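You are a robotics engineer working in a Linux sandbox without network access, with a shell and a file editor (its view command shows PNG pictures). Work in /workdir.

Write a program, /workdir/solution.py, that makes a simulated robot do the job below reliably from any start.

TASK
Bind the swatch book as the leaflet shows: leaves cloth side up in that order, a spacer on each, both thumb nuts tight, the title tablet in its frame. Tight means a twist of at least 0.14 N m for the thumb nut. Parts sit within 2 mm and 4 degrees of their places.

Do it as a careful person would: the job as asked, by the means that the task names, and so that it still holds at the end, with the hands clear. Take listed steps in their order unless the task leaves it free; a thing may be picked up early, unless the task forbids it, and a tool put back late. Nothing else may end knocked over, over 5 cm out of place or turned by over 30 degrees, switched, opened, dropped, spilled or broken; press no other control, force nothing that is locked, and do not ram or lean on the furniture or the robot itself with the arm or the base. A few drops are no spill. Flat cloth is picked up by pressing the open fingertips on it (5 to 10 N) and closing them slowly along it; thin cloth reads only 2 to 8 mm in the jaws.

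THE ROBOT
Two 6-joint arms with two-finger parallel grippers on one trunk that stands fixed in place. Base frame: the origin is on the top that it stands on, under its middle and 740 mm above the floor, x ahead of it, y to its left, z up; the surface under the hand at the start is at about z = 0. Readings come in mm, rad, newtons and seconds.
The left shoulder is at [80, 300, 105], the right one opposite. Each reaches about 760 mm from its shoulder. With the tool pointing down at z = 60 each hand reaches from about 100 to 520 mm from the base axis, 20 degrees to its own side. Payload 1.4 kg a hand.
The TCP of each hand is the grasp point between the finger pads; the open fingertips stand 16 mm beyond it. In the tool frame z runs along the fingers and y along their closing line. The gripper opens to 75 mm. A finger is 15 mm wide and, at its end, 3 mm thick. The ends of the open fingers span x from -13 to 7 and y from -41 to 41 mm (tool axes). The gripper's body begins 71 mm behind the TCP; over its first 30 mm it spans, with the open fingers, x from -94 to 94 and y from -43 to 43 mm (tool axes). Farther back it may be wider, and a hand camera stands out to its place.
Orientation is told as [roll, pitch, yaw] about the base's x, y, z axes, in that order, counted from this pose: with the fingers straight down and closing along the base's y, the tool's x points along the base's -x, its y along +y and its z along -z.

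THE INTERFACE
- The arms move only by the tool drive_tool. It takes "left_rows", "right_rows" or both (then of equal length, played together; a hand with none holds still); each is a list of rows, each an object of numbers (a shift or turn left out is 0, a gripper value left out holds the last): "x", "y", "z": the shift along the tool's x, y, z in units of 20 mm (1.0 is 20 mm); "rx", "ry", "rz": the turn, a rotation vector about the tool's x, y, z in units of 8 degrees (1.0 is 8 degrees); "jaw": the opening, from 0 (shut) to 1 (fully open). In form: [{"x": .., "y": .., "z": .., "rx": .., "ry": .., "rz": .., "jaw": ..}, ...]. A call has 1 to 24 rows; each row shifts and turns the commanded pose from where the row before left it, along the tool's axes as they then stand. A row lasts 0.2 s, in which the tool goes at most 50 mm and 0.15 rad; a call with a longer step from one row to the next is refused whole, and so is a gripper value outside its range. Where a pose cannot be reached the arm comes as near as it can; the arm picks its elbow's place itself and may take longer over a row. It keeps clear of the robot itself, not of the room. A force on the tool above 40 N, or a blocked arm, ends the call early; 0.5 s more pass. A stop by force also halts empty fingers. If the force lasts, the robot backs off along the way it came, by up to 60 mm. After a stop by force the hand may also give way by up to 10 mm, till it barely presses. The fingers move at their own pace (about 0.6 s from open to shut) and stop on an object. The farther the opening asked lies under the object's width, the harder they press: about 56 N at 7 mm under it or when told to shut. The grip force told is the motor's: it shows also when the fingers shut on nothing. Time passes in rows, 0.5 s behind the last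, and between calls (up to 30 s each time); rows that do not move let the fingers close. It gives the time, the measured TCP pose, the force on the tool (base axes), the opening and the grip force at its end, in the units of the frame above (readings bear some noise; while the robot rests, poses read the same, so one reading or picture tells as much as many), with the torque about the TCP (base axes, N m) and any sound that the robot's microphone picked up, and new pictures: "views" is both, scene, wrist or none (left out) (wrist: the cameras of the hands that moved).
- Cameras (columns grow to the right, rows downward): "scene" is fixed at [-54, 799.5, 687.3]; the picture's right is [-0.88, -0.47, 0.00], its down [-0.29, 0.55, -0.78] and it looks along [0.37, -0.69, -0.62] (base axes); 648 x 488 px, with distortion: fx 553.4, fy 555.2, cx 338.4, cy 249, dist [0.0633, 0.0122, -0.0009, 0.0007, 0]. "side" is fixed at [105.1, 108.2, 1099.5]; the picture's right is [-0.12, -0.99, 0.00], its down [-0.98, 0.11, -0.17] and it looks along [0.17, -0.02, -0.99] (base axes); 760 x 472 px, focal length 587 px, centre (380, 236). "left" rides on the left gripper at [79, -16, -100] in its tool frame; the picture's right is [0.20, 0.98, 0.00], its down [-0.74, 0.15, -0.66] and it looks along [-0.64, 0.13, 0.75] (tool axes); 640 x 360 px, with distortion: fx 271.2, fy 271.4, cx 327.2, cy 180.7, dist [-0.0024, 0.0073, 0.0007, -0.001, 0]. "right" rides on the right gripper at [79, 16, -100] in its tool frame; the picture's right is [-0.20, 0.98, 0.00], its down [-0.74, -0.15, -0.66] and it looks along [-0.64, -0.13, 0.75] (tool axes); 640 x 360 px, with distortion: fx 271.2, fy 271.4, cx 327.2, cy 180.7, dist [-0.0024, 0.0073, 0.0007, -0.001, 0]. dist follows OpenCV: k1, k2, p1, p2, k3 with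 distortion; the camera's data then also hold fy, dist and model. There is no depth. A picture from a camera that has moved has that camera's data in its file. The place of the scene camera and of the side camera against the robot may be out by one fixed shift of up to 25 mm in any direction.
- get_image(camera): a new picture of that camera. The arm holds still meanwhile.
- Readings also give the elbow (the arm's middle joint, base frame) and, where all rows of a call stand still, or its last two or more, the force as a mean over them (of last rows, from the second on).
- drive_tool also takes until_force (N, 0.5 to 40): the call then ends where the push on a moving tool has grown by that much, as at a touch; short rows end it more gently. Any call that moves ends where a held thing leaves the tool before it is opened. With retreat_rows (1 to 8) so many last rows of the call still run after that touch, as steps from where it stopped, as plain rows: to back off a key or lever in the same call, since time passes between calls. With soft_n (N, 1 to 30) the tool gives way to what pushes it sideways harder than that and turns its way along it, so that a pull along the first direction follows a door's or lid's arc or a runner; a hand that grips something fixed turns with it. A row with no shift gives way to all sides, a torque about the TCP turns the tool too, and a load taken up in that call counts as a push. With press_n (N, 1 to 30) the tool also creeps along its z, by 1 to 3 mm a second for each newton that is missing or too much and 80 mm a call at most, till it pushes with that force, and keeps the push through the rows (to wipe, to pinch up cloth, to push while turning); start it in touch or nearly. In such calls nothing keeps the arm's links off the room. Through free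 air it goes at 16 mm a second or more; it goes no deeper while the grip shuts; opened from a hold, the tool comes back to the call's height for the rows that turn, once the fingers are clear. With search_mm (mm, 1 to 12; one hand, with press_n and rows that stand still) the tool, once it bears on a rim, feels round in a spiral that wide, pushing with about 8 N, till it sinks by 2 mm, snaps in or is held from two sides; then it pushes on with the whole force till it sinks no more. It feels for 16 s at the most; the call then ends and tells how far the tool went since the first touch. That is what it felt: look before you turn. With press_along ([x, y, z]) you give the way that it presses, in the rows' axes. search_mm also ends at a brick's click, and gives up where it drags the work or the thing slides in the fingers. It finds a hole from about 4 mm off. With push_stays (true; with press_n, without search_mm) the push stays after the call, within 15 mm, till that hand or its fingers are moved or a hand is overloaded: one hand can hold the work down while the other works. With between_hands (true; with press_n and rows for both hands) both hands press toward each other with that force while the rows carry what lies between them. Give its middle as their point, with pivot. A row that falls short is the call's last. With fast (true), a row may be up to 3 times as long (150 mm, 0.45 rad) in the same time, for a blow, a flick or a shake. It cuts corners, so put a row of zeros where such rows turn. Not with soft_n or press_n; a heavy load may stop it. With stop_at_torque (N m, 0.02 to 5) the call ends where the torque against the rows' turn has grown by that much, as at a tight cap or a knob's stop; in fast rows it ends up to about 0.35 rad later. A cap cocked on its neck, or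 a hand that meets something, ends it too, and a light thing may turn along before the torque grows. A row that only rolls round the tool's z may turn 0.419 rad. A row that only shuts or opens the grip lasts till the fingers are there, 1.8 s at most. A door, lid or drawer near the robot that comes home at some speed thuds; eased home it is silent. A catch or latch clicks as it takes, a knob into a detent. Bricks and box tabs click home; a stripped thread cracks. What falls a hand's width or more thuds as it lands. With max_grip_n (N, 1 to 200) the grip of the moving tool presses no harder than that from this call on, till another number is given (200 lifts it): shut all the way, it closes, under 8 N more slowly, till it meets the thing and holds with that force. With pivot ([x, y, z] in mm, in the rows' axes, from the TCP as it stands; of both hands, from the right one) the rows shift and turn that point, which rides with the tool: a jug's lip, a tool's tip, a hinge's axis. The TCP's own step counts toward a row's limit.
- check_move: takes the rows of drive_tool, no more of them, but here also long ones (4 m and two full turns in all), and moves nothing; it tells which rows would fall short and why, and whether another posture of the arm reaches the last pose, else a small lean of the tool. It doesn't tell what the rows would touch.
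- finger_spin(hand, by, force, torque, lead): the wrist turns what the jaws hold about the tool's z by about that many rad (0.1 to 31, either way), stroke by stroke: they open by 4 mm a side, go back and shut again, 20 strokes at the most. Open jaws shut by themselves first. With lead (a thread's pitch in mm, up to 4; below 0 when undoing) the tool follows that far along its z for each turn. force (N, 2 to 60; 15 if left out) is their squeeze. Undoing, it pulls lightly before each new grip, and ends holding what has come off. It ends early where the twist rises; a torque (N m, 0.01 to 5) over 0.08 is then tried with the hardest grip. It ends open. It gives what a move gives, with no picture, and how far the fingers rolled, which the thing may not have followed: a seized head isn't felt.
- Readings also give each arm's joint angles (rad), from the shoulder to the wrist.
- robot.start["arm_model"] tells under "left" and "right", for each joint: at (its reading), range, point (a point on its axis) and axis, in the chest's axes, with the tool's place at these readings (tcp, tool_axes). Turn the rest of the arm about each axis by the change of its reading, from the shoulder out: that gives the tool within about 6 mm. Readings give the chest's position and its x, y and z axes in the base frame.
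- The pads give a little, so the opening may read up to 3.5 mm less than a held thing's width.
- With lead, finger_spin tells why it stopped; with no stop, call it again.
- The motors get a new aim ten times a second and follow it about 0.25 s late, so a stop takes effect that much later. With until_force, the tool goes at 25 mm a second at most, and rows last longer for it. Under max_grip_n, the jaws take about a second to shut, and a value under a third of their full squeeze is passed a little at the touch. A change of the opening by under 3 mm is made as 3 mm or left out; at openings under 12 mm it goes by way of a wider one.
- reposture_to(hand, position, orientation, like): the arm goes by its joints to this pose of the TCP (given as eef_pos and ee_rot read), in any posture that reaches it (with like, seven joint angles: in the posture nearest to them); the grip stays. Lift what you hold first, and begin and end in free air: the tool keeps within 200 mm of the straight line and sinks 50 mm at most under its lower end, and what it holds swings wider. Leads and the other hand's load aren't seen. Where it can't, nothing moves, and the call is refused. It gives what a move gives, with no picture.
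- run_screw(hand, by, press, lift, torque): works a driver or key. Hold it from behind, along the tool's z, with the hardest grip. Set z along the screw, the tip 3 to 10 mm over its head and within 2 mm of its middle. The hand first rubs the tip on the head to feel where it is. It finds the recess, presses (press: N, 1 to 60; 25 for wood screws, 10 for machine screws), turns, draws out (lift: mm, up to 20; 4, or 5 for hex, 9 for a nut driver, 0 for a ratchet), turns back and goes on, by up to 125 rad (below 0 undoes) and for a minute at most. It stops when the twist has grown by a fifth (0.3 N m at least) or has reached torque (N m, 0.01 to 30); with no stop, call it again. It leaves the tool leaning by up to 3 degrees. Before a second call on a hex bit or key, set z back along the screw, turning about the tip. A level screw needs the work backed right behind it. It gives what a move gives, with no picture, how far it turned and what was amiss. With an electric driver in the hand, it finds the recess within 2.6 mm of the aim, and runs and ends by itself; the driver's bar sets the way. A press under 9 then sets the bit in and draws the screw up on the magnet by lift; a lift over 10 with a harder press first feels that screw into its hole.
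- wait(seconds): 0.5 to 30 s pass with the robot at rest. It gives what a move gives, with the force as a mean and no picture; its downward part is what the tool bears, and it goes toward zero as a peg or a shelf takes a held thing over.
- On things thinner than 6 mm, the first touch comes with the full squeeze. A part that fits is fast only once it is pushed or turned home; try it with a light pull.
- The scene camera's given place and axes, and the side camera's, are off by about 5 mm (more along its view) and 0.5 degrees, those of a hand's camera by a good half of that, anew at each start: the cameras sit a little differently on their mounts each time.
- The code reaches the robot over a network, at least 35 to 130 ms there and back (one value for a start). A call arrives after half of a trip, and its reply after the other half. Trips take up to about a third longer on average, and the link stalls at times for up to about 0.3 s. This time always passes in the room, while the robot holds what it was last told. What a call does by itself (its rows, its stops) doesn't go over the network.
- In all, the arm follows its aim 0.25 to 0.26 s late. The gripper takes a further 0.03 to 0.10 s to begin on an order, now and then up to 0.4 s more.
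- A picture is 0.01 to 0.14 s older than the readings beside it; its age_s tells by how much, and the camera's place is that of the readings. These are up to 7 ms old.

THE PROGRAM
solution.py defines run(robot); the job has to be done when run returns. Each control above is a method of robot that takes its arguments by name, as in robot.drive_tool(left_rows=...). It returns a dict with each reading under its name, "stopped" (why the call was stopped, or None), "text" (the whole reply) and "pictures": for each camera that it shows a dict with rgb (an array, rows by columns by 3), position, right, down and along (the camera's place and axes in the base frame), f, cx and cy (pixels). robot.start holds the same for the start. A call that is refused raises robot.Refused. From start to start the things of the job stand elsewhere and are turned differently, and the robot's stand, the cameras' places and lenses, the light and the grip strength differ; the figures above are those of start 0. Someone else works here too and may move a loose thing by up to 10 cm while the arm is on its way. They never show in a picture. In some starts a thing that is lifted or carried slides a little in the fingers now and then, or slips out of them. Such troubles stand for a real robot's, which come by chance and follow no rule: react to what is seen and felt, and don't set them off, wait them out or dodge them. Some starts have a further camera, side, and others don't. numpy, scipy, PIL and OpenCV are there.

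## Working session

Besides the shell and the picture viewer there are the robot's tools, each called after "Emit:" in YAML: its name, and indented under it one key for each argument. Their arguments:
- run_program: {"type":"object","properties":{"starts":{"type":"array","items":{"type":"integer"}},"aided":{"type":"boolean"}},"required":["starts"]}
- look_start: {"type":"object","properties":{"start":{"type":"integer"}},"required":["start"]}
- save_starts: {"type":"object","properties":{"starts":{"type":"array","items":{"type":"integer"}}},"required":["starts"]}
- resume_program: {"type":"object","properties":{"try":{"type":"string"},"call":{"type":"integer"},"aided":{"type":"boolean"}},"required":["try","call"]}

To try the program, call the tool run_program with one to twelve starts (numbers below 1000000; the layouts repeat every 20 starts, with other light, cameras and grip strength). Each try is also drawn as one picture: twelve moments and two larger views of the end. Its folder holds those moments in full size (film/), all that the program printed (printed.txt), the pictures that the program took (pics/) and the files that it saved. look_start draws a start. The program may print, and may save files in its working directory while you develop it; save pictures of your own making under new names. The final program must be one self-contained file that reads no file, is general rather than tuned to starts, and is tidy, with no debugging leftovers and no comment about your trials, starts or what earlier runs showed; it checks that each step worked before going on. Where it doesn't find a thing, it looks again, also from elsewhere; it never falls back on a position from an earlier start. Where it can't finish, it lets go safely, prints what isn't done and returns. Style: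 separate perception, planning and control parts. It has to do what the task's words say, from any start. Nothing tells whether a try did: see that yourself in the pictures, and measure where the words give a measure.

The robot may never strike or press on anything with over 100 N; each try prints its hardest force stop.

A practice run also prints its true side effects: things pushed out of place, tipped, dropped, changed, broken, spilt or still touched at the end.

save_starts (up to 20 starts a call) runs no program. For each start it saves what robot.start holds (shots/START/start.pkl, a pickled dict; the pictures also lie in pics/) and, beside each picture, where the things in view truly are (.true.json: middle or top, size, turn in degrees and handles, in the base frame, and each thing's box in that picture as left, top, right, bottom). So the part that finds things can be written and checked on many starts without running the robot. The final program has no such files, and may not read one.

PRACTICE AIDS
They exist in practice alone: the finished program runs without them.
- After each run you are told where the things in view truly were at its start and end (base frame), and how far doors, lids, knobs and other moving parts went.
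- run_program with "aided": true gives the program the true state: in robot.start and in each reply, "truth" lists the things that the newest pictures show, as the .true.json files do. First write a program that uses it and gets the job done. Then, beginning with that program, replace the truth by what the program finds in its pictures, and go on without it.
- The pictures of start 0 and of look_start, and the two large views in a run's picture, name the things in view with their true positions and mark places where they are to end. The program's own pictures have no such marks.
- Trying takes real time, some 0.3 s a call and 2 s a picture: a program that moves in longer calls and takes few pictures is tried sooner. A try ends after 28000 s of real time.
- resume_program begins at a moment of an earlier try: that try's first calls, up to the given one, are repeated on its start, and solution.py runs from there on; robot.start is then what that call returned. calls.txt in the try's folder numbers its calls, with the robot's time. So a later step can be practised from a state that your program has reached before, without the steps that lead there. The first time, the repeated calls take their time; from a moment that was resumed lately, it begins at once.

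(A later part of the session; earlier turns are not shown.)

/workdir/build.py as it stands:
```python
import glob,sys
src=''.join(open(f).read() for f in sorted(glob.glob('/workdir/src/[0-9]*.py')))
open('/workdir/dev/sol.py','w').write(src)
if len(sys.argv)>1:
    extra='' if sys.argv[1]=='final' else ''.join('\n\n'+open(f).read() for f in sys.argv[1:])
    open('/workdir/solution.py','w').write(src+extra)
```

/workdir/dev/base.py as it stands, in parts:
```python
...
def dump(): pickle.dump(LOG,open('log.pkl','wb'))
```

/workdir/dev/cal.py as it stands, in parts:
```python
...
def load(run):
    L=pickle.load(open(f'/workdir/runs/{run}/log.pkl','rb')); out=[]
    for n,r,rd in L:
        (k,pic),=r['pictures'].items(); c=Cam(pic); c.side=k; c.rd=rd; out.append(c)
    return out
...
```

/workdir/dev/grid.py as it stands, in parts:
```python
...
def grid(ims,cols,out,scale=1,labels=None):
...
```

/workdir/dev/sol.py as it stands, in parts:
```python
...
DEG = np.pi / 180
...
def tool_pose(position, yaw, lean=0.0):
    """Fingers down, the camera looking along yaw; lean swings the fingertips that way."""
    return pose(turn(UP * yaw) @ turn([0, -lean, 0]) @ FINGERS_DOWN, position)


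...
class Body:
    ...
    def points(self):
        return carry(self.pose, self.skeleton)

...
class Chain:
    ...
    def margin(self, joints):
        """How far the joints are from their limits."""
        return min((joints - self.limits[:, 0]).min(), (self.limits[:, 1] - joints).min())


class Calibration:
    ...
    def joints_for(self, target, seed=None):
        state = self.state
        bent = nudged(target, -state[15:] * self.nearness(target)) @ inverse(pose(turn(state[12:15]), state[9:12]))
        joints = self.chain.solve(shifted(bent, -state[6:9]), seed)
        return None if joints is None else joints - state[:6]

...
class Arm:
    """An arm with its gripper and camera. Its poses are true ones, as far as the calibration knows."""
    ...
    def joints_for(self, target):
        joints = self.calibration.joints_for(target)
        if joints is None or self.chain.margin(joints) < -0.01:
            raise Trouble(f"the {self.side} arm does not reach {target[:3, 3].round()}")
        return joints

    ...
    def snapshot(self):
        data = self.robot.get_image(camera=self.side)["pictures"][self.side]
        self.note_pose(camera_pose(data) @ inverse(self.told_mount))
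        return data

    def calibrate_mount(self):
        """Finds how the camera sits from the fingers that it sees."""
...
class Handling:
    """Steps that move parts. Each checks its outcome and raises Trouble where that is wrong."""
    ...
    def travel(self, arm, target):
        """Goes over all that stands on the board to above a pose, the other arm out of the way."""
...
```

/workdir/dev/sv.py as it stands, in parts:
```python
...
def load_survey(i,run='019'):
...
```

```bash
cd /workdir && for f in logproxy x3 x6 x7 stub util sv cfg v2; do echo "#### $f"; cat dev/$f.py; done
```

```text
#### logproxy
import pickle as _pk, time as _time, traceback as _tb, sys as _sys
np.set_printoptions(precision=2,suppress=True,linewidth=220)
_LOG=dict(n=0,save=True,data=[])
class Proxy:
    def __init__(s,robot,n=0): s._r=robot; s.start=robot.start; _LOG['n']=n; s.Refused=robot.Refused
    @property
    def n(s): return _LOG['n']
    def __getattr__(s,k):
        f=getattr(s._r,k)
        def call(**kw):
            _LOG['n']+=1; r=f(**kw)
            if r.get('stopped'): print('   STOPPED',s.n,k,r['stopped'])
            if k=='finger_spin': print('   SPIN',s.n,kw,r['text'])
            if 'sound' in r.get('text','') and k!='finger_spin': print('   SOUND',s.n,[l for l in r['text'].split('\n') if 'sound' in l])
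            if r.get('truth'): _LOG['truth']=r['truth']
            _LOG['last']=r
            if k=='get_image': _LOG['k']=_LOG.get('k',-1)+1
            return r
        return call
def overlay(pic,bodies,scene=None,k=2,gamma=0.7):
    im=np.clip((pic.rgb[...,::-1]/255)**gamma*255,0,255).astype(np.uint8)
    im=cv2.resize(im,None,fx=k,fy=k,interpolation=cv2.INTER_CUBIC)
    o=Outline([pic],bodies,scene or bodies)
    if len(o.points):
        off,f=o.matches(2.0)
        for p,a,b in zip(o.pixels,off,f):
            cv2.circle(im,tuple(np.round(((p+.5)*k-.5)*16).astype(int)),16,(0,255,0) if b and abs(a)<1 else (0,255,255) if b else (0,0,255),-1,cv2.LINE_AA,4)
    return im
def tw(a,b): return twist_between(a,b)*[1,1,1,57.3,57.3,57.3]
def pz(p): return np.r_[p[:3,3],Rotation.from_matrix(p[:3,:3]).as_euler('xyz',degrees=True)].round(1)
def truth_of(body):
    T=_LOG.get('truth') or []
    T=T.get('things',T) if isinstance(T,dict) else T
    mid=carry(body.pose,body.middle) if hasattr(body,'middle') else body.position
    T=[t for t in T if body.name.split()[0] in t['name'] and 'centre' in t]
    if not T: return ''
    t=min(T,key=lambda t:length(np.array(t['centre'])-mid));return 'mid %s TRUE %s yaw %s tilt %s'%(mid.round(1),t['centre'],t['yaw'],t['tilt'])
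def _wrap(cls,name,after):
    f=getattr(cls,name)
    def g(self,*a,**k): return after(f,self,*a,**k)
    setattr(cls,name,g)
def _look(f,self,arm,*a,**k):
    before=arm.pose;g=arm.grip;t=_time.process_time();pic=f(self,arm,*a,**k);t=_time.process_time()-t
    fit=pic.fit;n=sum(fit.count.values());sup=sum(fit.count[b]*fit.support[b] for b in fit.count)/max(n,1)
    print('  look',_LOG['n'],arm.side,'tool',pz(arm.pose)[:3],'innov',tw(before,arm.pose),'n',n,'sup %.2f'%sup,'t%.1f'%t,'F',arm.reply.get(arm.side+'_contact_force'))
    if arm.load: print('      load',arm.load.name,'sup %.2f'%arm.load.support,pz(arm.load.pose),'dgrip',tw(g,arm.grip),truth_of(arm.load))
    if _LOG['save']:
        cv2.imwrite('o%03d.jpg'%_LOG['n'],overlay(pic,self.bodies),[1,80])
        _LOG['data'].append(dict(n=_LOG['n'],k=_LOG['k'],side=arm.side,pose=pic.pose,mount=arm.mount,opening=arm.opening,bodies=[(b.name,b.pose,b.held) for b in self.bodies]))
    return pic
_wrap(Scene,'look',_look)
def _measure(f,self,pic,body,*a,**k):
    b=body.pose;r=f(self,pic,body,*a,**k);print('      measure',body.name,'sup %.2f'%body.support,pz(body.pose),'d',tw(b,body.pose),truth_of(body));return r
_wrap(Scene,'measure',_measure)
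def _jaws(f,self,*a,**k):
    r=f(self,*a,**k)
    if a[0]==0: print('      jaws',_LOG['n'],self.opening,self.reply[self.side+'_grasp_force'])
    return r
_wrap(Arm,'set_jaws',_jaws)
def _ease(f,self,place,*a,**k):
    d=self.drive
    def drive(rows,**o):
        r=d(rows,**o);print('        ease',_LOG['n'],len(rows),tw(place,self.load.pose),self.reply[self.side+'_contact_force']);return r
    self.drive=drive;print('        ease start',tw(place,self.load.pose))
    try: return f(self,place,*a,**k)
    finally: del self.drive
_wrap(Arm,'ease_down',_ease)
for _n in ('pick','put_down','thread','screw','seat'):
    if hasattr(Handling,_n):
        def _step(f,self,arm,*a,_n=_n,**k):
            print(_LOG['n'],'==',_n,arm.side,(arm.load or a[0]).name,'t',arm.reply['t']);return f(self,arm,*a,**k)
        _wrap(Handling,_n,_step)
def save_state(obj,arms,tag=''):
    keep=[(a.robot,a.reply) for a in arms]
    for a in arms: a.robot=None;a.reply={k:v for k,v in a.reply.items() if k not in('pictures',)}
    _pk.dump((_LOG['n'],obj),open('state_%03d.pkl'%_LOG['n'],'wb'))
    for a,(r,p) in zip(arms,keep): a.robot=r;a.reply=p
    _pk.dump(_LOG['data'],open('data.pkl','wb'))
import types as _ty
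_m=_sys.modules['sol']=_ty.ModuleType('sol')
for _k,_v in list(globals().items()):
    if isinstance(_v,type) and _v.__module__==__name__: _v.__module__='sol';setattr(_m,_k,_v)
def load_state(path): return _pk.load(open(path,'rb'))
def resume(robot,path):
    n,H=load_state(path);robot=Proxy(robot,n)
    for a in H.arms: a.robot=robot
    def fresh(b):
        if isinstance(b,Part): n=Part(b.kind,b.pose,b.cloth);b.__dict__={**n.__dict__,**b.__dict__,'shape':n.shape,'skeleton':n.skeleton}
        else: b.size=np.ptp(b.skeleton,axis=0).max()
    for b in H.scene.bodies+H.scene.fixtures: fresh(b)
    return robot,H
#### x3
def run(robot):
    T=robot.start['truth'];T=T.get('things',T) if isinstance(T,dict) else T
    robot=Proxy(robot)
    by=[t['centre'][1] for t in T if t['name']=='binding board'][0];nuts=list({tuple(t['centre']) for t in T if t['name']=='thumb nut'})
    print(by,nuts)
    scene=Scene();fill_scene(scene,by,nuts);arms=[Arm(robot,'left'),Arm(robot,'right')];P=Planner(scene,arms);H=Handling(scene,P,arms)
    for arm,views in ((arms[1],(((330,-250,150),0),((280,-130,150),50),((300,-300,100),-20))),(arms[0],(((330,200,150),0),((300,150,150),-60),((300,380,120),20)))):
        arm.calibrate_mount()
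        for p,y in views: H.travel(arm,tool_pose(p,y*DEG));scene.look(arm)
    order=[]
    for c in CLOTHS: order+=[c+' leaf','spacer']
    order+=['front cover'];h=4.5
    try:
      for name in order:
        part=max([p for p in scene.parts if p.name==name and not p.fitted],key=lambda p:p.position[1])
        goal=scene.back_cover.pose@flat(z=h)
        while not part.fitted:
            save_state(H,arms)
            arm,grip,spot=P.next_carry(part,goal)
            H.pick(arm,part,grip)
            if spot is not None: H.put_down(arm,spot)
            else: H.thread(arm,P.goal_for(part,goal,arm.grip));part.fitted=True
        h+=part.thickness
    except Exception: _tb.print_exc(file=_sys.stdout)
    save_state(H,arms)
#### x6
def _truth(word):
    T=_LOG.get('truth') or []
    T=T.get('things',T) if isinstance(T,dict) else T
    return [(t['centre'],t['yaw'],t['tilt']) for t in T if word in t['name'] and t['centre'][2]>30][:2]
def tell(arm,tag):
    r=arm.reply;print('   ',tag,_LOG['n'],'t',r['t'],'j6 %.3f'%arm.joints[5],'tool',pz(arm.pose),'F',r['left_contact_force'],'T',r['left_ft_torque'],'w',r['left_gripper_width'],r['left_grasp_force'],r['stopped'])
def extra(arm): print([l for l in arm.reply['text'].split('\n') if not l.startswith(('left_','right_','chest','t:'))])
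def search(arm,mm,n):
    arm.drive([STILL]*2,press_n=n,search_mm=mm);tell(arm,'search');extra(arm)
def seat(H,arm,cover):
    part=arm.load
    rim=H.aim(arm,cover,flat(FRAME_MIDDLE,0,7.2));print('cover truth',_truth('front'),'rim',pz(rim))
    arm.settle(shifted(rim,(1.8,1.0,1.5))@inverse(arm.grip),0.6,3);tell(arm,'near')
    search(arm,4,5)
    H.scene.look(arm);print(_truth('front'))
    H.let_go(arm,shifted(rim,UP*-3))
    for yaw in (0,50,-50):
        if yaw: arm.move(shifted(tool_pose(part.position,(-90+yaw)*DEG,10*DEG),UP*55))
        pic=H.scene.look(arm);H.scene.measure(pic,cover,PLAY);part.pose=cover.pose@flat(FRAME_MIDDLE,0,4.2);H.scene.measure(pic,part,IN_FRAME)
def screw(H,arm,cover,k,goal):
    nut=arm.load
    tips=H.aim(arm,cover,flat(POSTS[k],0,12,heading(goal)-heading(cover.pose)));print('tips',pz(tips))
    arm.settle(shifted(tips,(-2,1.5,1.5))@inverse(arm.grip),0.6,3);tell(arm,'near')
    search(arm,5,5)
    H.scene.look(arm);print(_truth('nut'))
    axis=tips[:3,3]*(1,1,0)+UP*42.5
    for k in range(13):
        free=arm.roll((arm.joints[5]+1.97)*1.07,stop_at_torque=0.12);tell(arm,'stroke')
        if not free: break
        if arm.load: arm.forget_load()
        arm.set_jaws(30)
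        arm.roll((arm.joints[5]-1.97)*1.07);tell(arm,'back')
        arm.settle(tool_at_tips(axis+(0,0,5),heading(arm.pose@pose(FINGERS_DOWN)),0),1.3,2)
        if k%4==0: pic=H.scene.look(arm);nut.pose=flat(*axis[:2],nut.position[2]);H.scene.measure(pic,nut,((0.3,0.3,3),(.1,.1,.01)))
        arm.set_jaws(0,20);tell(arm,'shut')
    if arm.load: arm.forget_load()
    if arm.joints[5]<-0.5:
        arm.set_jaws(30);arm.roll(-2);arm.settle(tool_at_tips(axis+(0,0,5),heading(arm.pose@pose(FINGERS_DOWN)),0),1.0,2)
    arm.set_jaws(0,200);tell(arm,'hard');H.scene.look(arm);print(_truth('nut'))
    for k in range(22):
        arm.drive([{'rz':0.015/(8*DEG)},STILL,STILL] if k<14 else [{'rz':0.05/(8*DEG)},STILL,STILL]);tell(arm,'ramp')
        if k%3==2: arm.snapshot();print(_truth('nut'),_truth('front'))
    arm.set_jaws(35);tell(arm,'open')
    arm.move(shifted(arm.pose, UP * 30), 15)
    H.scene.measure(H.scene.look(arm), nut, ((0.5, 0.5, 3), (.1, .1, 0.01)));print(_truth('nut'))
def run(robot):
    robot,H=resume(robot,STATE);scene,P,arms=H.scene,H.planner,H.arms
    cover=[p for p in scene.parts if p.kind=='front cover'][0]
    for name in ('tablet','nut'):
      try:
        part=max([p for p in scene.parts if p.name==name and not p.fitted],key=lambda p:p.position[1])
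        goal=cover.pose@(flat(POSTS[0],0,4.5) if name=='nut' else flat(FRAME_MIDDLE,0,4.2))
        arm,grip,spot=P.next_carry(part,goal)
        if name=='tablet': grip=inverse(tool_at_tips((0,0,2.6),0,0))
        H.pick(arm,part,grip)
        if name=='nut': screw(H,arm,cover,0,P.goal_for(part,goal,arm.grip))
        else: seat(H,arm,cover)
      except Exception: _tb.print_exc(file=_sys.stdout)
    save_state(H,arms)
#### x7
import pickle as _pk
VIEWS=[(290,130,200,-10,12),(200,150,160,-10,0),(200,400,160,5,0),(300,400,200,5,12),(400,250,170,-10,5),(380,120,200,-17,29),(330,60,200,0,35),(330,330,160,-90,0),(330,200,160,75,0)]
def run(robot):
    start={k:v for k,v in robot.start.items() if k!='pictures'};start['pictures']={s:{k:v for k,v in robot.start['pictures'][s].items() if k!='rgb'} for s in('left','right')}
    log=[];arms=[Arm(robot,'left'),Arm(robot,'right')];H=Handling(None,None,arms)
    for arm,s in zip(arms,(1,-1)):
        snap=arm.snapshot
        def logged(snap=snap,arm=arm):
            d=snap();log.append(dict(side=arm.side,data=d,opening=arm.opening,joints=arm.joints));return d
        arm.snapshot=logged
        arm.calibrate_mount()
        for x,y,z,yaw,lean in VIEWS:
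            H.travel(arm,tool_pose((x,s*y,z),s*yaw*DEG,lean*DEG));arm.snapshot()
    _pk.dump((start,log),open('survey.pkl','wb'))
#### stub
def fill_scene(scene,by,nuts):
    scene.anchor(flat(330,by+57,0,-90*DEG))
    for c,dy in dict(yellow=215,purple=305,blue=395,red=-305,green=-395).items(): scene.parts.append(Part('leaf',flat(353,by+dy,14),c))
    scene.parts.append(Part('front cover',flat(353,by-215,14)))
    for dy in (160,270,380,-270,-380): scene.parts.append(Part('spacer',flat(255,by+dy,14,-90*DEG)))
    scene.parts.append(Part('tablet',flat(455,by+80,14,-90*DEG)))
    for p in scene.parts:
        lo,hi=p.skeleton.min(0),p.skeleton.max(0)
        scene.fixtures.append(Body('riser',[box((lo[0]+4,hi[0]-4),min(hi[1]-7,10),(-8,-.5),'block')],p.pose))
    for x,y,z in nuts: scene.parts.append(Part('nut',flat(x,y,z-7)))
    scene.fixtures.append(Body('trunk',[Cylinder(0,60,(0,300),'finger')],np.eye(4)))
    scene.fixtures.append(Body('leaflet',[Solid([(x,y,z) for y in(-240,240) for x,z in((0,0),(120,0),(100,300))],'card')],flat(555,by)))
#### util
import sys; sys.path.insert(0,'/workdir/dev')
from sol import *
from grid import grid
import pickle, time
np.set_printoptions(precision=2,suppress=True,linewidth=200)
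def read_pose(rd,s): return pose(Rotation.from_euler('xyz',rd[s+'_ee_rot']).as_matrix()@FINGERS_DOWN,rd[s+'_eef_pos'])
def data_pose(d):
    u,_,vt=np.linalg.svd(np.stack([d['right'],d['down'],d['along']],1));return pose(u@vt,d['position'])
def overlay(pic,bodies,scene=None,k=2,gamma=0.7):
    im=np.clip((pic.rgb[...,::-1]/255)**gamma*255,0,255).astype(np.uint8)
    im=cv2.resize(im,None,fx=k,fy=k,interpolation=cv2.INTER_CUBIC)
    cs,_=cv2.findContours(cv2.resize(pic.covered,None,fx=k,fy=k,interpolation=cv2.INTER_NEAREST),cv2.RETR_LIST,cv2.CHAIN_APPROX_NONE)
    cv2.drawContours(im,cs,-1,(255,150,0),1)
    o=Outline([pic],bodies,scene or bodies)
    if len(o.points):
        off,f=o.matches(2.0)
        for p,a,b in zip(o.pixels,off,f):
            cv2.circle(im,tuple(np.round(((p+.5)*k-.5)*16).astype(int)),16 if k<3 else 24,(0,255,0) if b and abs(a)<1 else (0,255,255) if b else (0,0,255),-1,cv2.LINE_AA,4)
    return im
def scene_of(by):
    book=flat(330,by+57,0,-90*DEG)
    S=((1,1,.15),(.15,.15,.5))
    B=[Body('board',board_shape(),book),Body('back',back_cover_shape(),shifted(book,UP*6),((.4,.4,.05),(.05,.05,.2)))]
    for c,dy in dict(yellow=215,purple=305,blue=395,red=-305,green=-395).items(): B.append(Body(c,leaf_shape(c),flat(353,by+dy,14),S))
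    B.append(Body('front',front_cover_shape(),flat(353,by-215,14),S))
    for dy in (160,270,380,-270,-380): B.append(Body('spacer',spacer_shape(),flat(255,by+dy,14,-90*DEG),S))
    B.append(Body('tablet',tablet_shape(),flat(455,by+80,14,-90*DEG),S))
    return B

import glob,json,os
def body_named(name,place,held=False):
    if name=='board': b=Body(name,board_shape(),place)
    elif name=='back cover': b=Body(name,back_cover_shape(),place,((0.3, 0.3, 0.05), (0.05, 0.05, 0.15)))
    elif name.endswith('leaf'): b=Part('leaf',place,name.split()[0])
    else: b=Part(name,place)
    b.held=held;return b
def load_run(run,skip=0):
    D=pickle.load(open(f'/workdir/runs/{run}/data.pkl','rb'));fs=sorted(f for f in glob.glob(f'/workdir/runs/{run}/pics/*.png') if '/000_' not in f and f.endswith(('left.png','right.png')))
    for i,d in enumerate(D): d.setdefault('k',i)
    skip=1 if not os.path.exists(f'/workdir/runs/{run}/pics/000_scene.png') else 0
    for d in D: d['file']=fs[d['k']+skip]
    return {d['n']:d for d in D}
def raw(f):
    data=json.load(open(f[:-3]+'json'));data['rgb']=cv2.imread(f)[...,::-1];return data
def restore(d):
    pic=Picture(raw(d['file']),d['pose']);pic.cover(hand_model(round(d['opening'])).at(d['pose']@inverse(d['mount'])),3)
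    sc=Scene();B=[body_named(*b) for b in d['bodies']];sc.board,sc.back_cover,sc.parts=B[0],B[1],B[2:]
    return pic,sc
#### sv
from util import *
exec(open('/workdir/dev/stub.py').read())
STARTS=[3,10,12,5,7,9,11,14,1,26,37,58]
def load_survey(i,run='019'):
    st,log=pickle.load(open(f'/workdir/runs/{run}_start{i}/survey.pkl','rb'))
    T=st['truth'];T=T.get('things',T) if isinstance(T,dict) else T
    by=[t['centre'][1] for t in T if t['name']=='binding board'][0];nuts=sorted({tuple(t['centre']) for t in T if t['name']=='thumb nut'})
    class R: start=st
    arms=[Arm(R,'left'),Arm(R,'right')]
    for a in arms:
        a.log=[l for l in log if l['side']==a.side];a.k=0
        def snap(a=a):
            l=a.log[a.k];a.k+=1;a.opening,a.joints=l['opening'],l['joints'];a.note_pose(camera_pose(l['data'])@inverse(a.told_mount));return l['data']
        a.snapshot=snap;a.set_jaws=lambda *x:None
        a.calibrate_mount()
    return arms,by,nuts
#### cfg
STATE='/workdir/runs/013_start0/state_467.pkl'
#### v2
from sv import *
out={}
for i in STARTS:
    arms,by,nuts=load_survey(i);sc=Scene();fill_scene(sc,by,nuts);pics=[]
    for a in arms:
        for k in range(9):
            p=sc.look(a);f=p.fit;n=sum(f.count.values());pics.append((a.side,k,p.pose,p.covered.copy(),a.log[k+2]['data']))
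            print('%4d/%.2f'%(n,sum(f.count[b]*f.support[b] for b in f.count)/max(n,1)),end=' ')
        print(i,a.side,a.calibration.state[6:9])
    out[i]=(by,nuts,pics)
pickle.dump(out,open('/workdir/v/svcal.pkl','wb'))
```

```bash
cd /workdir && cat dev/v3.py dev/v4.py dev/grid.py dev/u4.py; ls runs | head -80; ls v | head -50; cat shots/3/pics/*scene.true.json | head -c 3500; ls shots
```

```text
from sv import *
out=pickle.load(open('/workdir/v/svcal.pkl','rb'))
S={};names={v:k for k,v in COLOURS.items()}
for i,(by,nuts,pics) in out.items():
    sc=Scene();fill_scene(sc,by,nuts)
    for side,k,place,cov,data in pics:
        if k in(5,6): continue
        p=Picture(data,place);p.covered=cov
        g=np.stack(np.meshgrid(np.arange(150,545,4.),np.arange(-560,600,4.),indexing='ij'),-1);g=np.dstack([g,np.full(g.shape[:2],13.)])
        px=p.project(g);ok=p.shows(px)&(length(g-p.eye)<520);col=p.colours(px)
        way,c,up,_=cast_rays(sc.bodies,p.eye,g[ok]);L=np.log(col[ok]+8)
        b=np.median(L[np.all(c==COLOURS['board'],1)],0);b2=np.median(L[sc.over_board(g[ok])],0)
        S.setdefault('bias',[]).append(OPPONENT@(b2-b));S.setdefault('abs',[]).append(OPPONENT@b)
        for v,n in names.items():
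            m=np.all(c==v,1)&~up
            if m.sum()>(12 if n=='brass' else 40): S.setdefault(n,[]).append(OPPONENT@(np.median(L[m],0)-b));S.setdefault(n+'~',[]).append(np.median(np.abs((L[m]-np.median(L[m],0))@OPPONENT.T),0)*1.48)
for n,v in S.items():
    if '~' in n: continue
    v=np.array(v);print('%8s'%n,len(v),'med',np.median(v,0),'lo',np.percentile(v,3,0),'hi',np.percentile(v,97,0),'within',np.median(S.get(n+'~',[[0]*3]),0),'model',OPPONENT@(np.log(np.add(COLOURS[n],8))-np.log(np.add(COLOURS['board'],8))) if n in COLOURS else '')
from sv import *
out=pickle.load(open('/workdir/v/svcal.pkl','rb'))
def pic(i,side,k):
    s,k,place,cov,data=[p for p in out[i][2] if p[0]==side and p[1]==k][0];p=Picture(data,place);p.covered=cov;return p
def ray(p,px):
    u=cv2.undistortPoints(np.array([[px]],float),np.array([[p.focal[0],0,p.centre[0]],[0,p.focal[1],p.centre[1]],[0,0,1]]),p.distortion)[0,0]
    return p.eye,unit(p.pose[:3,:3]@np.r_[u,1])
def tri(rs):
    A=sum(np.eye(3)-np.outer(d,d) for e,d in rs);b=sum((np.eye(3)-np.outer(d,d))@e for e,d in rs);x=np.linalg.solve(A,b)
    return x,[round(length(np.cross(x-e,d)),1) for e,d in rs]
L6,R6,L5=pic(3,'left',6),pic(3,'right',6),pic(3,'left',5)
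a=lambda x,y:(489.5-(x+.5)/2.4,289.5-(y+.5)/2.4);b=lambda x,y:(489.5-(x-792+.5)/2.4,309.5-(y+.5)/2.4)
print('foot right',tri([ray(L6,a(752,582)),ray(R6,b(1338,534))]))
print('foot left',tri([ray(L6,a(83,437)),ray(L5,(1762-1280,438-360))]))
e,d=ray(R6,b(1323,6));print(e,d)
print('grid corner 12/above',tri([ray(L6,a(744,417)),ray(R6,b(1313,353))]))
print('title K',tri([ray(L6,a(481,114)),ray(R6,b(1000,80))]))
print('cloth4',tri([ray(L6,a(523,198)),ray(R6,b(1058,157))]))
print('cloth10',tri([ray(L6,a(508,312)),ray(R6,b(1054,295))]))
import sys,cv2,numpy as np
def grid(ims,cols,out,scale=1,labels=None):
    ims=[cv2.resize(i,None,fx=scale,fy=scale,interpolation=cv2.INTER_CUBIC if scale>1 else cv2.INTER_AREA) if scale!=1 else i.copy() for i in ims]
    h=max(i.shape[0] for i in ims);w=max(i.shape[1] for i in ims)
    rows=(len(ims)+cols-1)//cols
    g=np.zeros((rows*h,cols*w,3),np.uint8)
    for k,i in enumerate(ims):
        if i.ndim==2: i=cv2.cvtColor(i,cv2.COLOR_GRAY2BGR)
        if labels: cv2.putText(i,str(labels[k]),(5,18),0,0.55,(0,255,255),1)
        g[k//cols*h:k//cols*h+i.shape[0],k%cols*w:k%cols*w+i.shape[1]]=i
    cv2.imwrite(out,g)
if __name__=='__main__':
    out,cols,scale=sys.argv[1],int(sys.argv[2]),float(sys.argv[3])
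    fs=sys.argv[4:]
    grid([cv2.imread(f) for f in fs],cols,out,scale,[f.split('/')[-1][:-4] for f in fs])
from util import *
import json,glob
exec(open('/workdir/dev/stub.py').read())
def layout(i):
    th={}
    for f in glob.glob(f'/workdir/shots/{i}/pics/*.true.json'):
        for t in json.load(open(f))['things']: th[(t['name'],tuple(t['centre']))]=t
    return [k[1][1] for k in th if k[0]=='binding board'][0],[k[1] for k in th if k[0]=='thumb nut']
def desc(place,grip):
    T=place@inverse(grip);loc=inverse(grip)
    return 'st%d yaw%d lean%d'%(loc[0,3],np.arctan2(-T[0,1],T[1,1])/DEG,np.arcsin(-T[2,0])/DEG)
if __name__=='__main__':
  for i in map(int,sys.argv[1:]):
    class R: start=pickle.load(open(f'/workdir/shots/{i}/start.pkl','rb'))
    by,nuts=layout(i);sc=Scene();fill_scene(sc,by,nuts);P=Planner(sc,[Arm(R,'left'),Arm(R,'right')]);print(i,by,nuts)
    for p in sc.parts:
        goal=shifted(sc.back_cover.pose,UP*20)
        if p.kind=='tablet': goal=goal@flat(100,0,16)
        t=time.time();r=P.next_carry(p,goal);t=time.time()-t
        if r is None: print('   ',p.name,'NONE',round(t,1));continue
        a,g,s=r;print('   ',p.name,a.side,desc(p.pose,g),'' if s is None else ('->',s[:2,3],round(heading(s)/DEG)),round(t,1),end='')
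        if s is not None:
            keep=p.pose;p.pose=s;r=P.next_carry(p,goal);p.pose=keep;print(' then',desc(s,r[1]),end='')
        print()
002_start1
003_start0
004_start0
005_start0
005_start1
006_start10
006_start12
006_start3
007_start0
008_start0
009_start0
010_start0
011_start0
012_start0
012_start1
012_start2
013_start0
014_start0
015_start0
016_start0
017_start0
018_start0
019_start1
019_start10
019_start11
019_start12
019_start14
019_start26
019_start3
019_start37
019_start5
019_start58
019_start7
019_start9
a.png
b.png
scene0.png
scene1.png
side0.png
side1.png
svcal.pkl
{"time_s": 0.0, "things": [{"name": "red swatch leaf", "centre": [410.0, -265.0, 17.0], "size": [190.0, 54.0, 6.0], "yaw": 0.0, "tilt": 0, "foot_top_z": [14.0, 20.0], "box": [213, 156, 288, 187]}, {"name": "card spacer", "centre": [255.0, 420.0, 16.0], "size": [76.0, 54.0, 3.0], "yaw": -90.0, "tilt": 0, "foot_top_z": [14.0, 17.0], "box": [374, 373, 410, 414]}, {"name": "yellow swatch leaf", "centre": [410.0, 255.0, 17.0], "size": [190.0, 54.0, 6.0], "yaw": 0.0, "tilt": 0, "foot_top_z": [14.0, 20.0], "box": [256, 321, 345, 367]}, {"name": "card spacer", "centre": [255.0, 310.0, 16.0], "size": [76.0, 54.0, 3.0], "yaw": -90.0, "tilt": 0, "foot_top_z": [14.0, 17.0], "box": [358, 327, 392, 365]}, {"name": "green swatch leaf", "centre": [410.0, -355.0, 17.0], "size": [190.0, 54.0, 6.0], "yaw": 0.0, "tilt": 0, "foot_top_z": [14.0, 20.0], "box": [207, 132, 279, 162]}, {"name": "card spacer", "centre": [255.0, 200.0, 16.0], "size": [76.0, 54.0, 3.0], "yaw": -90.0, "tilt": 0, "foot_top_z": [14.0, 17.0], "box": [343, 287, 375, 321]}, {"name": "blue swatch leaf", "centre": [410.0, 435.0, 17.0], "size": [190.0, 54.0, 6.0], "yaw": 0.0, "tilt": 0, "foot_top_z": [14.0, 20.0], "box": [275, 396, 371, 449]},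 {"name": "card spacer", "centre": [255.0, -230.0, 16.0], "size": [76.0, 54.0, 3.0], "yaw": -90.0, "tilt": 0, "foot_top_z": [14.0, 17.0], "box": [297, 155, 323, 181]}, {"name": "purple swatch leaf", "centre": [410.0, 345.0, 17.0], "size": [190.0, 54.0, 6.0], "yaw": 0.0, "tilt": 0, "foot_top_z": [14.0, 20.0], "box": [265, 357, 357, 406]}, {"name": "card spacer", "centre": [255.0, -340.0, 16.0], "size": [76.0, 54.0, 3.0], "yaw": -90.0, "tilt": 0, "foot_top_z": [14.0, 17.0], "box": [286, 127, 312, 151]}, {"name": "front cover", "centre": [412.0, -175.0, 18.0], "size": [194.0, 56.0, 7.0], "yaw": 0.0, "tilt": 0, "foot_top_z": [14.0, 21.0], "box": [218, 180, 296, 214]}, {"name": "title tablet", "centre": [455.0, 120.0, 17.0], "size": [64.0, 22.0, 5.0], "yaw": -90.0, "tilt": 0, "foot_top_z": [14.0, 19.0], "box": [260, 284, 265, 290]}, {"name": "thumb nut", "centre": [467.0, 192.0, 13.0], "size": [22.0, 22.0, 14.0], "yaw": -56.0, "tilt": 0, "foot_top_z": [6.0, 20.0]}, {"name": "thumb nut", "centre": [562.0, -287.0, 7.0], "size": [22.0, 22.0, 14.0], "yaw": -133.0, "tilt": 180, "foot_top_z": [0.0, 14.0], "box": [189, 176, 199, 185]}, {"name": "binding board", "centre": [370.0, 40.0, 7.0], "size": [900.0, 330.0, 14.0], "yaw": -90.0, "tilt": 0, "foot_top_z": [0.0, 14.0], "box": [195, 120, 426, 470]}, {"name": "back cover", "centre": [330.0, 38.0, 28.0], "size": [194.0, 56.0, 44.0], "yaw": -90.0, "tilt": 0, "foot_top_z": [6.0, 50.0], "box": [288, 223, 320, 256]}]}0
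1
10
11
12
13
14
15
16
17
18
19
2
3
4
5
6
7
8
9
```

View /workdir/start0/pics/000_scene.png

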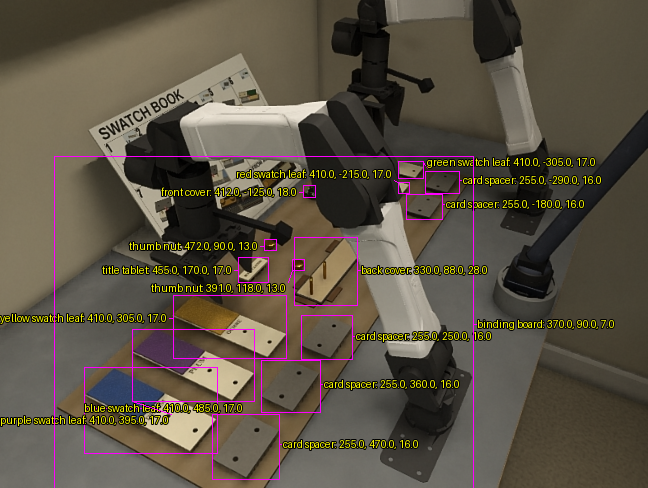

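```bash
cd /workdir && cat > dev/w1.py <<'E'
from sv import *
out=pickle.load(open('/workdir/v/svcal.pkl','rb'))
i=int(sys.argv[1]);side=sys.argv[2]
ims=[np.ascontiguousarray(p[4]['rgb'][...,::-1]) for p in out[i][2] if p[0]==side]
grid(ims,3,'/workdir/v/a.png',1,list(range(9)))
for i,(by,nuts,_) in out.items(): print(i,by,nuts)
E
cd dev && python w1.py 3 left; cd ..; python - <<'E'
import json,glob
for i in range(20):
    th={}
    for f in glob.glob(f'/workdir/shots/{i}/pics/*.true.json'):
        for t in json.load(open(f))['things']: th[(t['name'],tuple(t['centre']))]=t
    print(i,[k[1][1] for k in th if k[0]=='binding board'],[(k[1],t['tilt']) for k,t in th.items() if k[0]=='thumb nut'], len(th))
E
```

```text
3 40.0 [(467.0, 192.0, 13.0), (562.0, -287.0, 7.0)]
10 40.0 [(197.0, -131.0, 8.0), (360.0, 198.0, 13.0)]
12 40.0 [(193.0, 126.0, 11.0), (435.0, -17.0, 13.0)]
5 90.0 [(210.0, 134.0, 13.0), (297.0, -57.0, 13.0)]
7 40.0 [(227.0, 63.0, 13.0), (432.0, -48.0, 13.0)]
9 40.0 [(399.0, 41.0, 13.0), (408.0, -35.0, 13.0)]
11 -10.0 [(361.0, -141.0, 13.0), (433.0, -1.0, 13.0)]
14 -10.0 [(317.0, 135.0, 13.0), (505.0, 96.0, 13.0)]
1 -10.0 [(220.0, -100.0, 13.0), (405.0, 113.0, 13.0)]
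26 40.0 [(239.0, 44.0, 13.0), (442.0, 58.0, 13.0)]
37 40.0 [(226.0, -124.0, 13.0), (272.0, 125.0, 13.0)]
58 40.0 [(453.0, -114.0, 13.0), (480.0, -38.0, 13.0)]
0 [90.0] [((472.0, 90.0, 13.0), 0), ((391.0, 118.0, 13.0), 0)] 16
1 [-10.0] [((405.0, 113.0, 13.0), 0), ((220.0, -100.0, 13.0), 0)] 16
2 [90.0] [((272.0, 45.0, 13.0), 0), ((239.0, -64.0, 13.0), 0)] 16
3 [40.0] [((467.0, 192.0, 13.0), 0), ((562.0, -287.0, 7.0), 180)] 16
4 [40.0] [((381.0, -97.0, 13.0), 0), ((258.0, 68.0, 13.0), 0)] 16
5 [90.0] [((297.0, -57.0, 13.0), 0), ((210.0, 134.0, 13.0), 0)] 16
6 [40.0] [((239.0, 44.0, 13.0), 0), ((442.0, 58.0, 13.0), 0)] 16
7 [40.0] [((432.0, -48.0, 13.0), 0), ((227.0, 63.0, 13.0), 0)] 16
8 [90.0] [((250.0, 169.0, 13.0), 0), ((225.0, 81.0, 13.0), 0)] 16
9 [40.0] [((399.0, 41.0, 13.0), 0), ((408.0, -35.0, 13.0), 0)] 16
10 [40.0] [((197.0, -131.0, 8.0), 4), ((360.0, 198.0, 13.0), 0)] 16
11 [-10.0] [((361.0, -141.0, 13.0), 0), ((433.0, -1.0, 13.0), 0)] 16
12 [40.0] [((193.0, 126.0, 11.0), 90), ((435.0, -17.0, 13.0), 0)] 16
13 [40.0] [((325.0, -86.0, 13.0), 0), ((398.0, 198.0, 13.0), 0)] 16
14 [-10.0] [((317.0, 135.0, 13.0), 0), ((505.0, 96.0, 13.0), 0)] 16
15 [90.0] [((385.0, 17.0, 13.0), 0), ((395.0, 171.0, 13.0), 0)] 16
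16 [40.0] [((499.0, -69.0, 13.0), 0), ((392.0, 25.0, 13.0), 0)] 16
17 [40.0] [((272.0, 125.0, 13.0), 0), ((226.0, -124.0, 13.0), 0)] 16
18 [40.0] [((453.0, -114.0, 13.0), 0), ((480.0, -38.0, 13.0), 0)] 16
19 [-10.0] [((483.0, -85.0, 13.0), 0), ((388.0, 2.0, 13.0), 0)] 16
```

View /workdir/v/a.png

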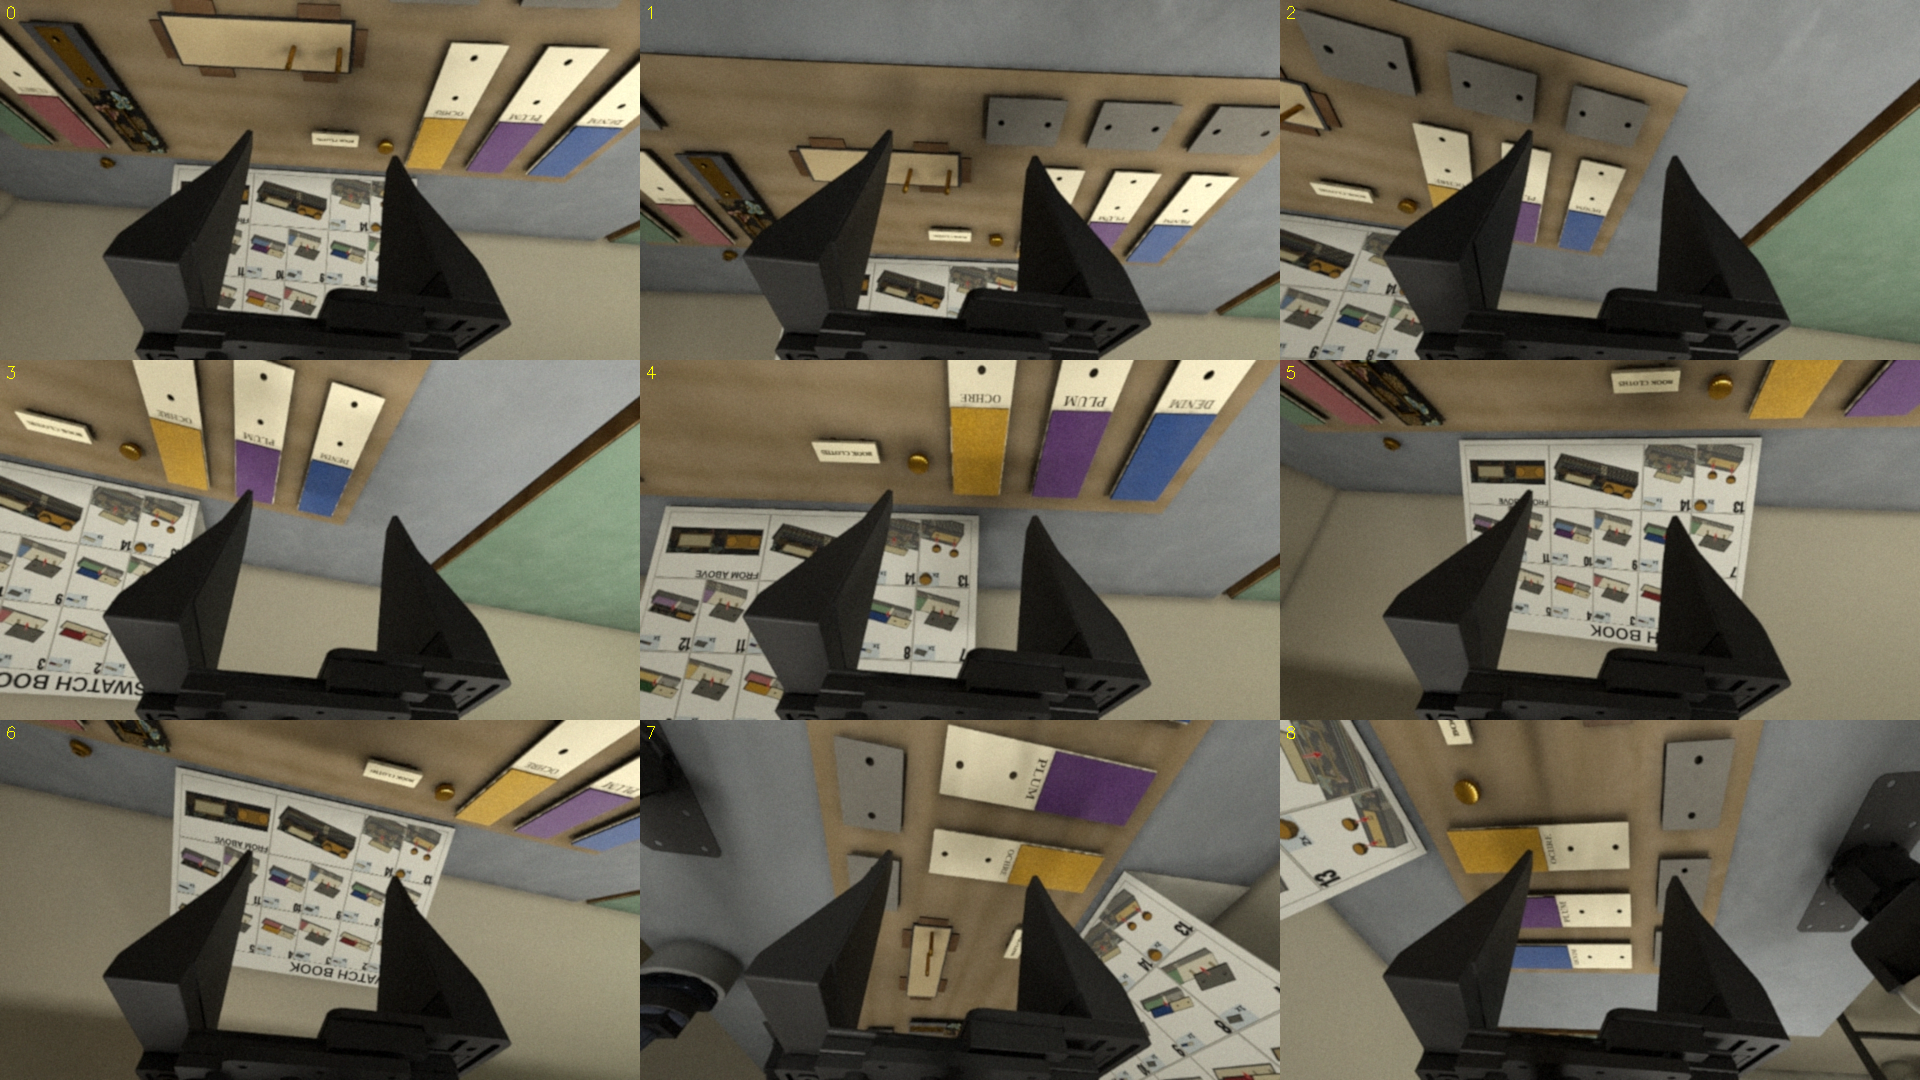

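```bash
cd /workdir/dev && cat > w2.py <<'E'
from sv import *
arms,by,nuts=load_survey(3)
a=arms[0]
print(a.chain.limits.T, a.chain.points[0])
for lean in (45,50,55,60,65,70):
  for x,z in ((400,220),(400,260),(450,200),(450,240),(480,220),(480,260)):
    print(lean,x,z,[ (lambda j: None if j is None else round(a.chain.margin(j),2))(a.calibration.joints_for(tool_pose((x,y,z),yaw*DEG,lean*DEG))) for y,yaw in ((20,0),(60,-10),(120,0),(120,-10))])
E
python w2.py
```

```text
[[-2.58 -1.54  0.03 -1.54  0.03 -2.06]
 [ 3.02  2.06  3.05  1.54  3.11  2.06]] [ 59.8 300.   63.9]
45 400 220 [np.float64(0.51), np.float64(0.68), np.float64(0.66), np.float64(0.73)]
45 400 260 [np.float64(0.31), np.float64(0.51), np.float64(0.49), np.float64(0.57)]
45 450 200 [np.float64(0.59), np.float64(0.77), np.float64(0.76), np.float64(0.83)]
45 450 240 [np.float64(0.39), np.float64(0.59), np.float64(0.59), np.float64(0.66)]
45 480 220 [np.float64(0.46), np.float64(0.66), np.float64(0.67), np.float64(0.73)]
45 480 260 [None, np.float64(0.45), np.float64(0.48), np.float64(0.55)]
50 400 220 [np.float64(0.64), np.float64(0.82), np.float64(0.78), np.float64(0.86)]
50 400 260 [np.float64(0.46), np.float64(0.65), np.float64(0.62), np.float64(0.7)]
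50 450 200 [np.float64(0.75), np.float64(0.92), np.float64(0.9), np.float64(0.97)]
50 450 240 [np.float64(0.56), np.float64(0.75), np.float64(0.74), np.float64(0.8)]
50 480 220 [np.float64(0.64), np.float64(0.82), np.float64(0.82), np.float64(0.88)]
50 480 260 [np.float64(0.42), np.float64(0.64), np.float64(0.65), np.float64(0.71)]
55 400 220 [np.float64(0.78), np.float64(0.96), np.float64(0.91), np.float64(0.99)]
55 400 260 [np.float64(0.61), np.float64(0.79), np.float64(0.76), np.float64(0.83)]
55 450 200 [np.float64(0.9), np.float64(1.07), np.float64(1.04), np.float64(1.11)]
55 450 240 [np.float64(0.73), np.float64(0.9), np.float64(0.88), np.float64(0.95)]
55 480 220 [np.float64(0.81), np.float64(0.98), np.float64(0.97), np.float64(1.04)]
55 480 260 [np.float64(0.62), np.float64(0.81), np.float64(0.81), np.float64(0.87)]
60 400 220 [np.float64(0.78), np.float64(1.02), np.float64(0.95), np.float64(1.08)]
60 400 260 [np.float64(0.76), np.float64(0.94), np.float64(0.89), np.float64(0.97)]
60 450 200 [np.float64(0.86), np.float64(1.1), np.float64(1.03), np.float64(1.13)]
60 450 240 [np.float64(0.86), np.float64(1.06), np.float64(1.03), np.float64(1.1)]
60 480 220 [np.float64(0.9), np.float64(1.14), np.float64(1.07), np.float64(1.19)]
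60 480 260 [np.float64(0.81), np.float64(0.98), np.float64(0.96), np.float64(1.03)]
65 400 220 [np.float64(0.72), np.float64(0.97), np.float64(0.9), np.float64(0.98)]
65 400 260 [np.float64(0.72), np.float64(0.97), np.float64(0.9), np.float64(1.11)]
65 450 200 [np.float64(0.81), np.float64(1.07), np.float64(0.99), np.float64(1.02)]
65 450 240 [np.float64(0.81), np.float64(1.07), np.float64(0.99), np.float64(1.18)]
65 480 220 [np.float64(0.85), np.float64(1.11), np.float64(1.03), np.float64(1.19)]
65 480 260 [np.float64(0.85), np.float64(1.11), np.float64(1.03), np.float64(1.18)]
70 400 220 [np.float64(0.66), np.float64(0.94), np.float64(0.85), np.float64(0.88)]
70 400 260 [np.float64(0.66), np.float64(0.94), np.float64(0.85), np.float64(1.04)]
70 450 200 [np.float64(0.76), np.float64(1.04), np.float64(0.95), np.float64(0.92)]
70 450 240 [np.float64(0.76), np.float64(1.04), np.float64(0.95), np.float64(1.07)]
70 480 220 [np.float64(0.81), np.float64(1.09), np.float64(1.0), np.float64(1.08)]
70 480 260 [np.float64(0.81), np.float64(1.09), np.float64(1.0), np.float64(1.23)]
```

```bash
cd /workdir && cat > dev/x8.py <<'E'
import pickle as _pk
def run(robot):
    T=robot.start['truth'];T=T.get('things',T) if isinstance(T,dict) else T
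    by=[t['centre'][1] for t in T if t['name']=='binding board'][0]
    start={k:v for k,v in robot.start.items() if k!='pictures'};start['pictures']={s:{k:v for k,v in robot.start['pictures'][s].items() if k!='rgb'} for s in('left','right')}
    log=[];arms=[Arm(robot,'left'),Arm(robot,'right')];H=Handling(None,None,arms)
    for arm,s in zip(arms,(1,-1)):
        snap=arm.snapshot
        def logged(snap=snap,arm=arm):
            d=snap();log.append(dict(side=arm.side,data=d,opening=arm.opening,joints=arm.joints));return d
        arm.snapshot=logged
        arm.calibrate_mount()
        V=[(290,s*130,200,-s*10,12),(200,s*150,160,-s*10,0),(400,s*250,170,-s*10,5),(380,by+s*40,200,-s*8,29),(400,by+s*40,220,-s*8,45),(450,by+s*30,230,-s*5,60),(430,by+s*120,230,-s*20,60)]
        for x,y,z,yaw,lean in V:
            H.travel(arm,tool_pose((x,y,z),yaw*DEG,lean*DEG));arm.snapshot()
    _pk.dump((start,log),open('survey.pkl','wb'))
E
python build.py dev/x8.py
```

```text
(no output)
```

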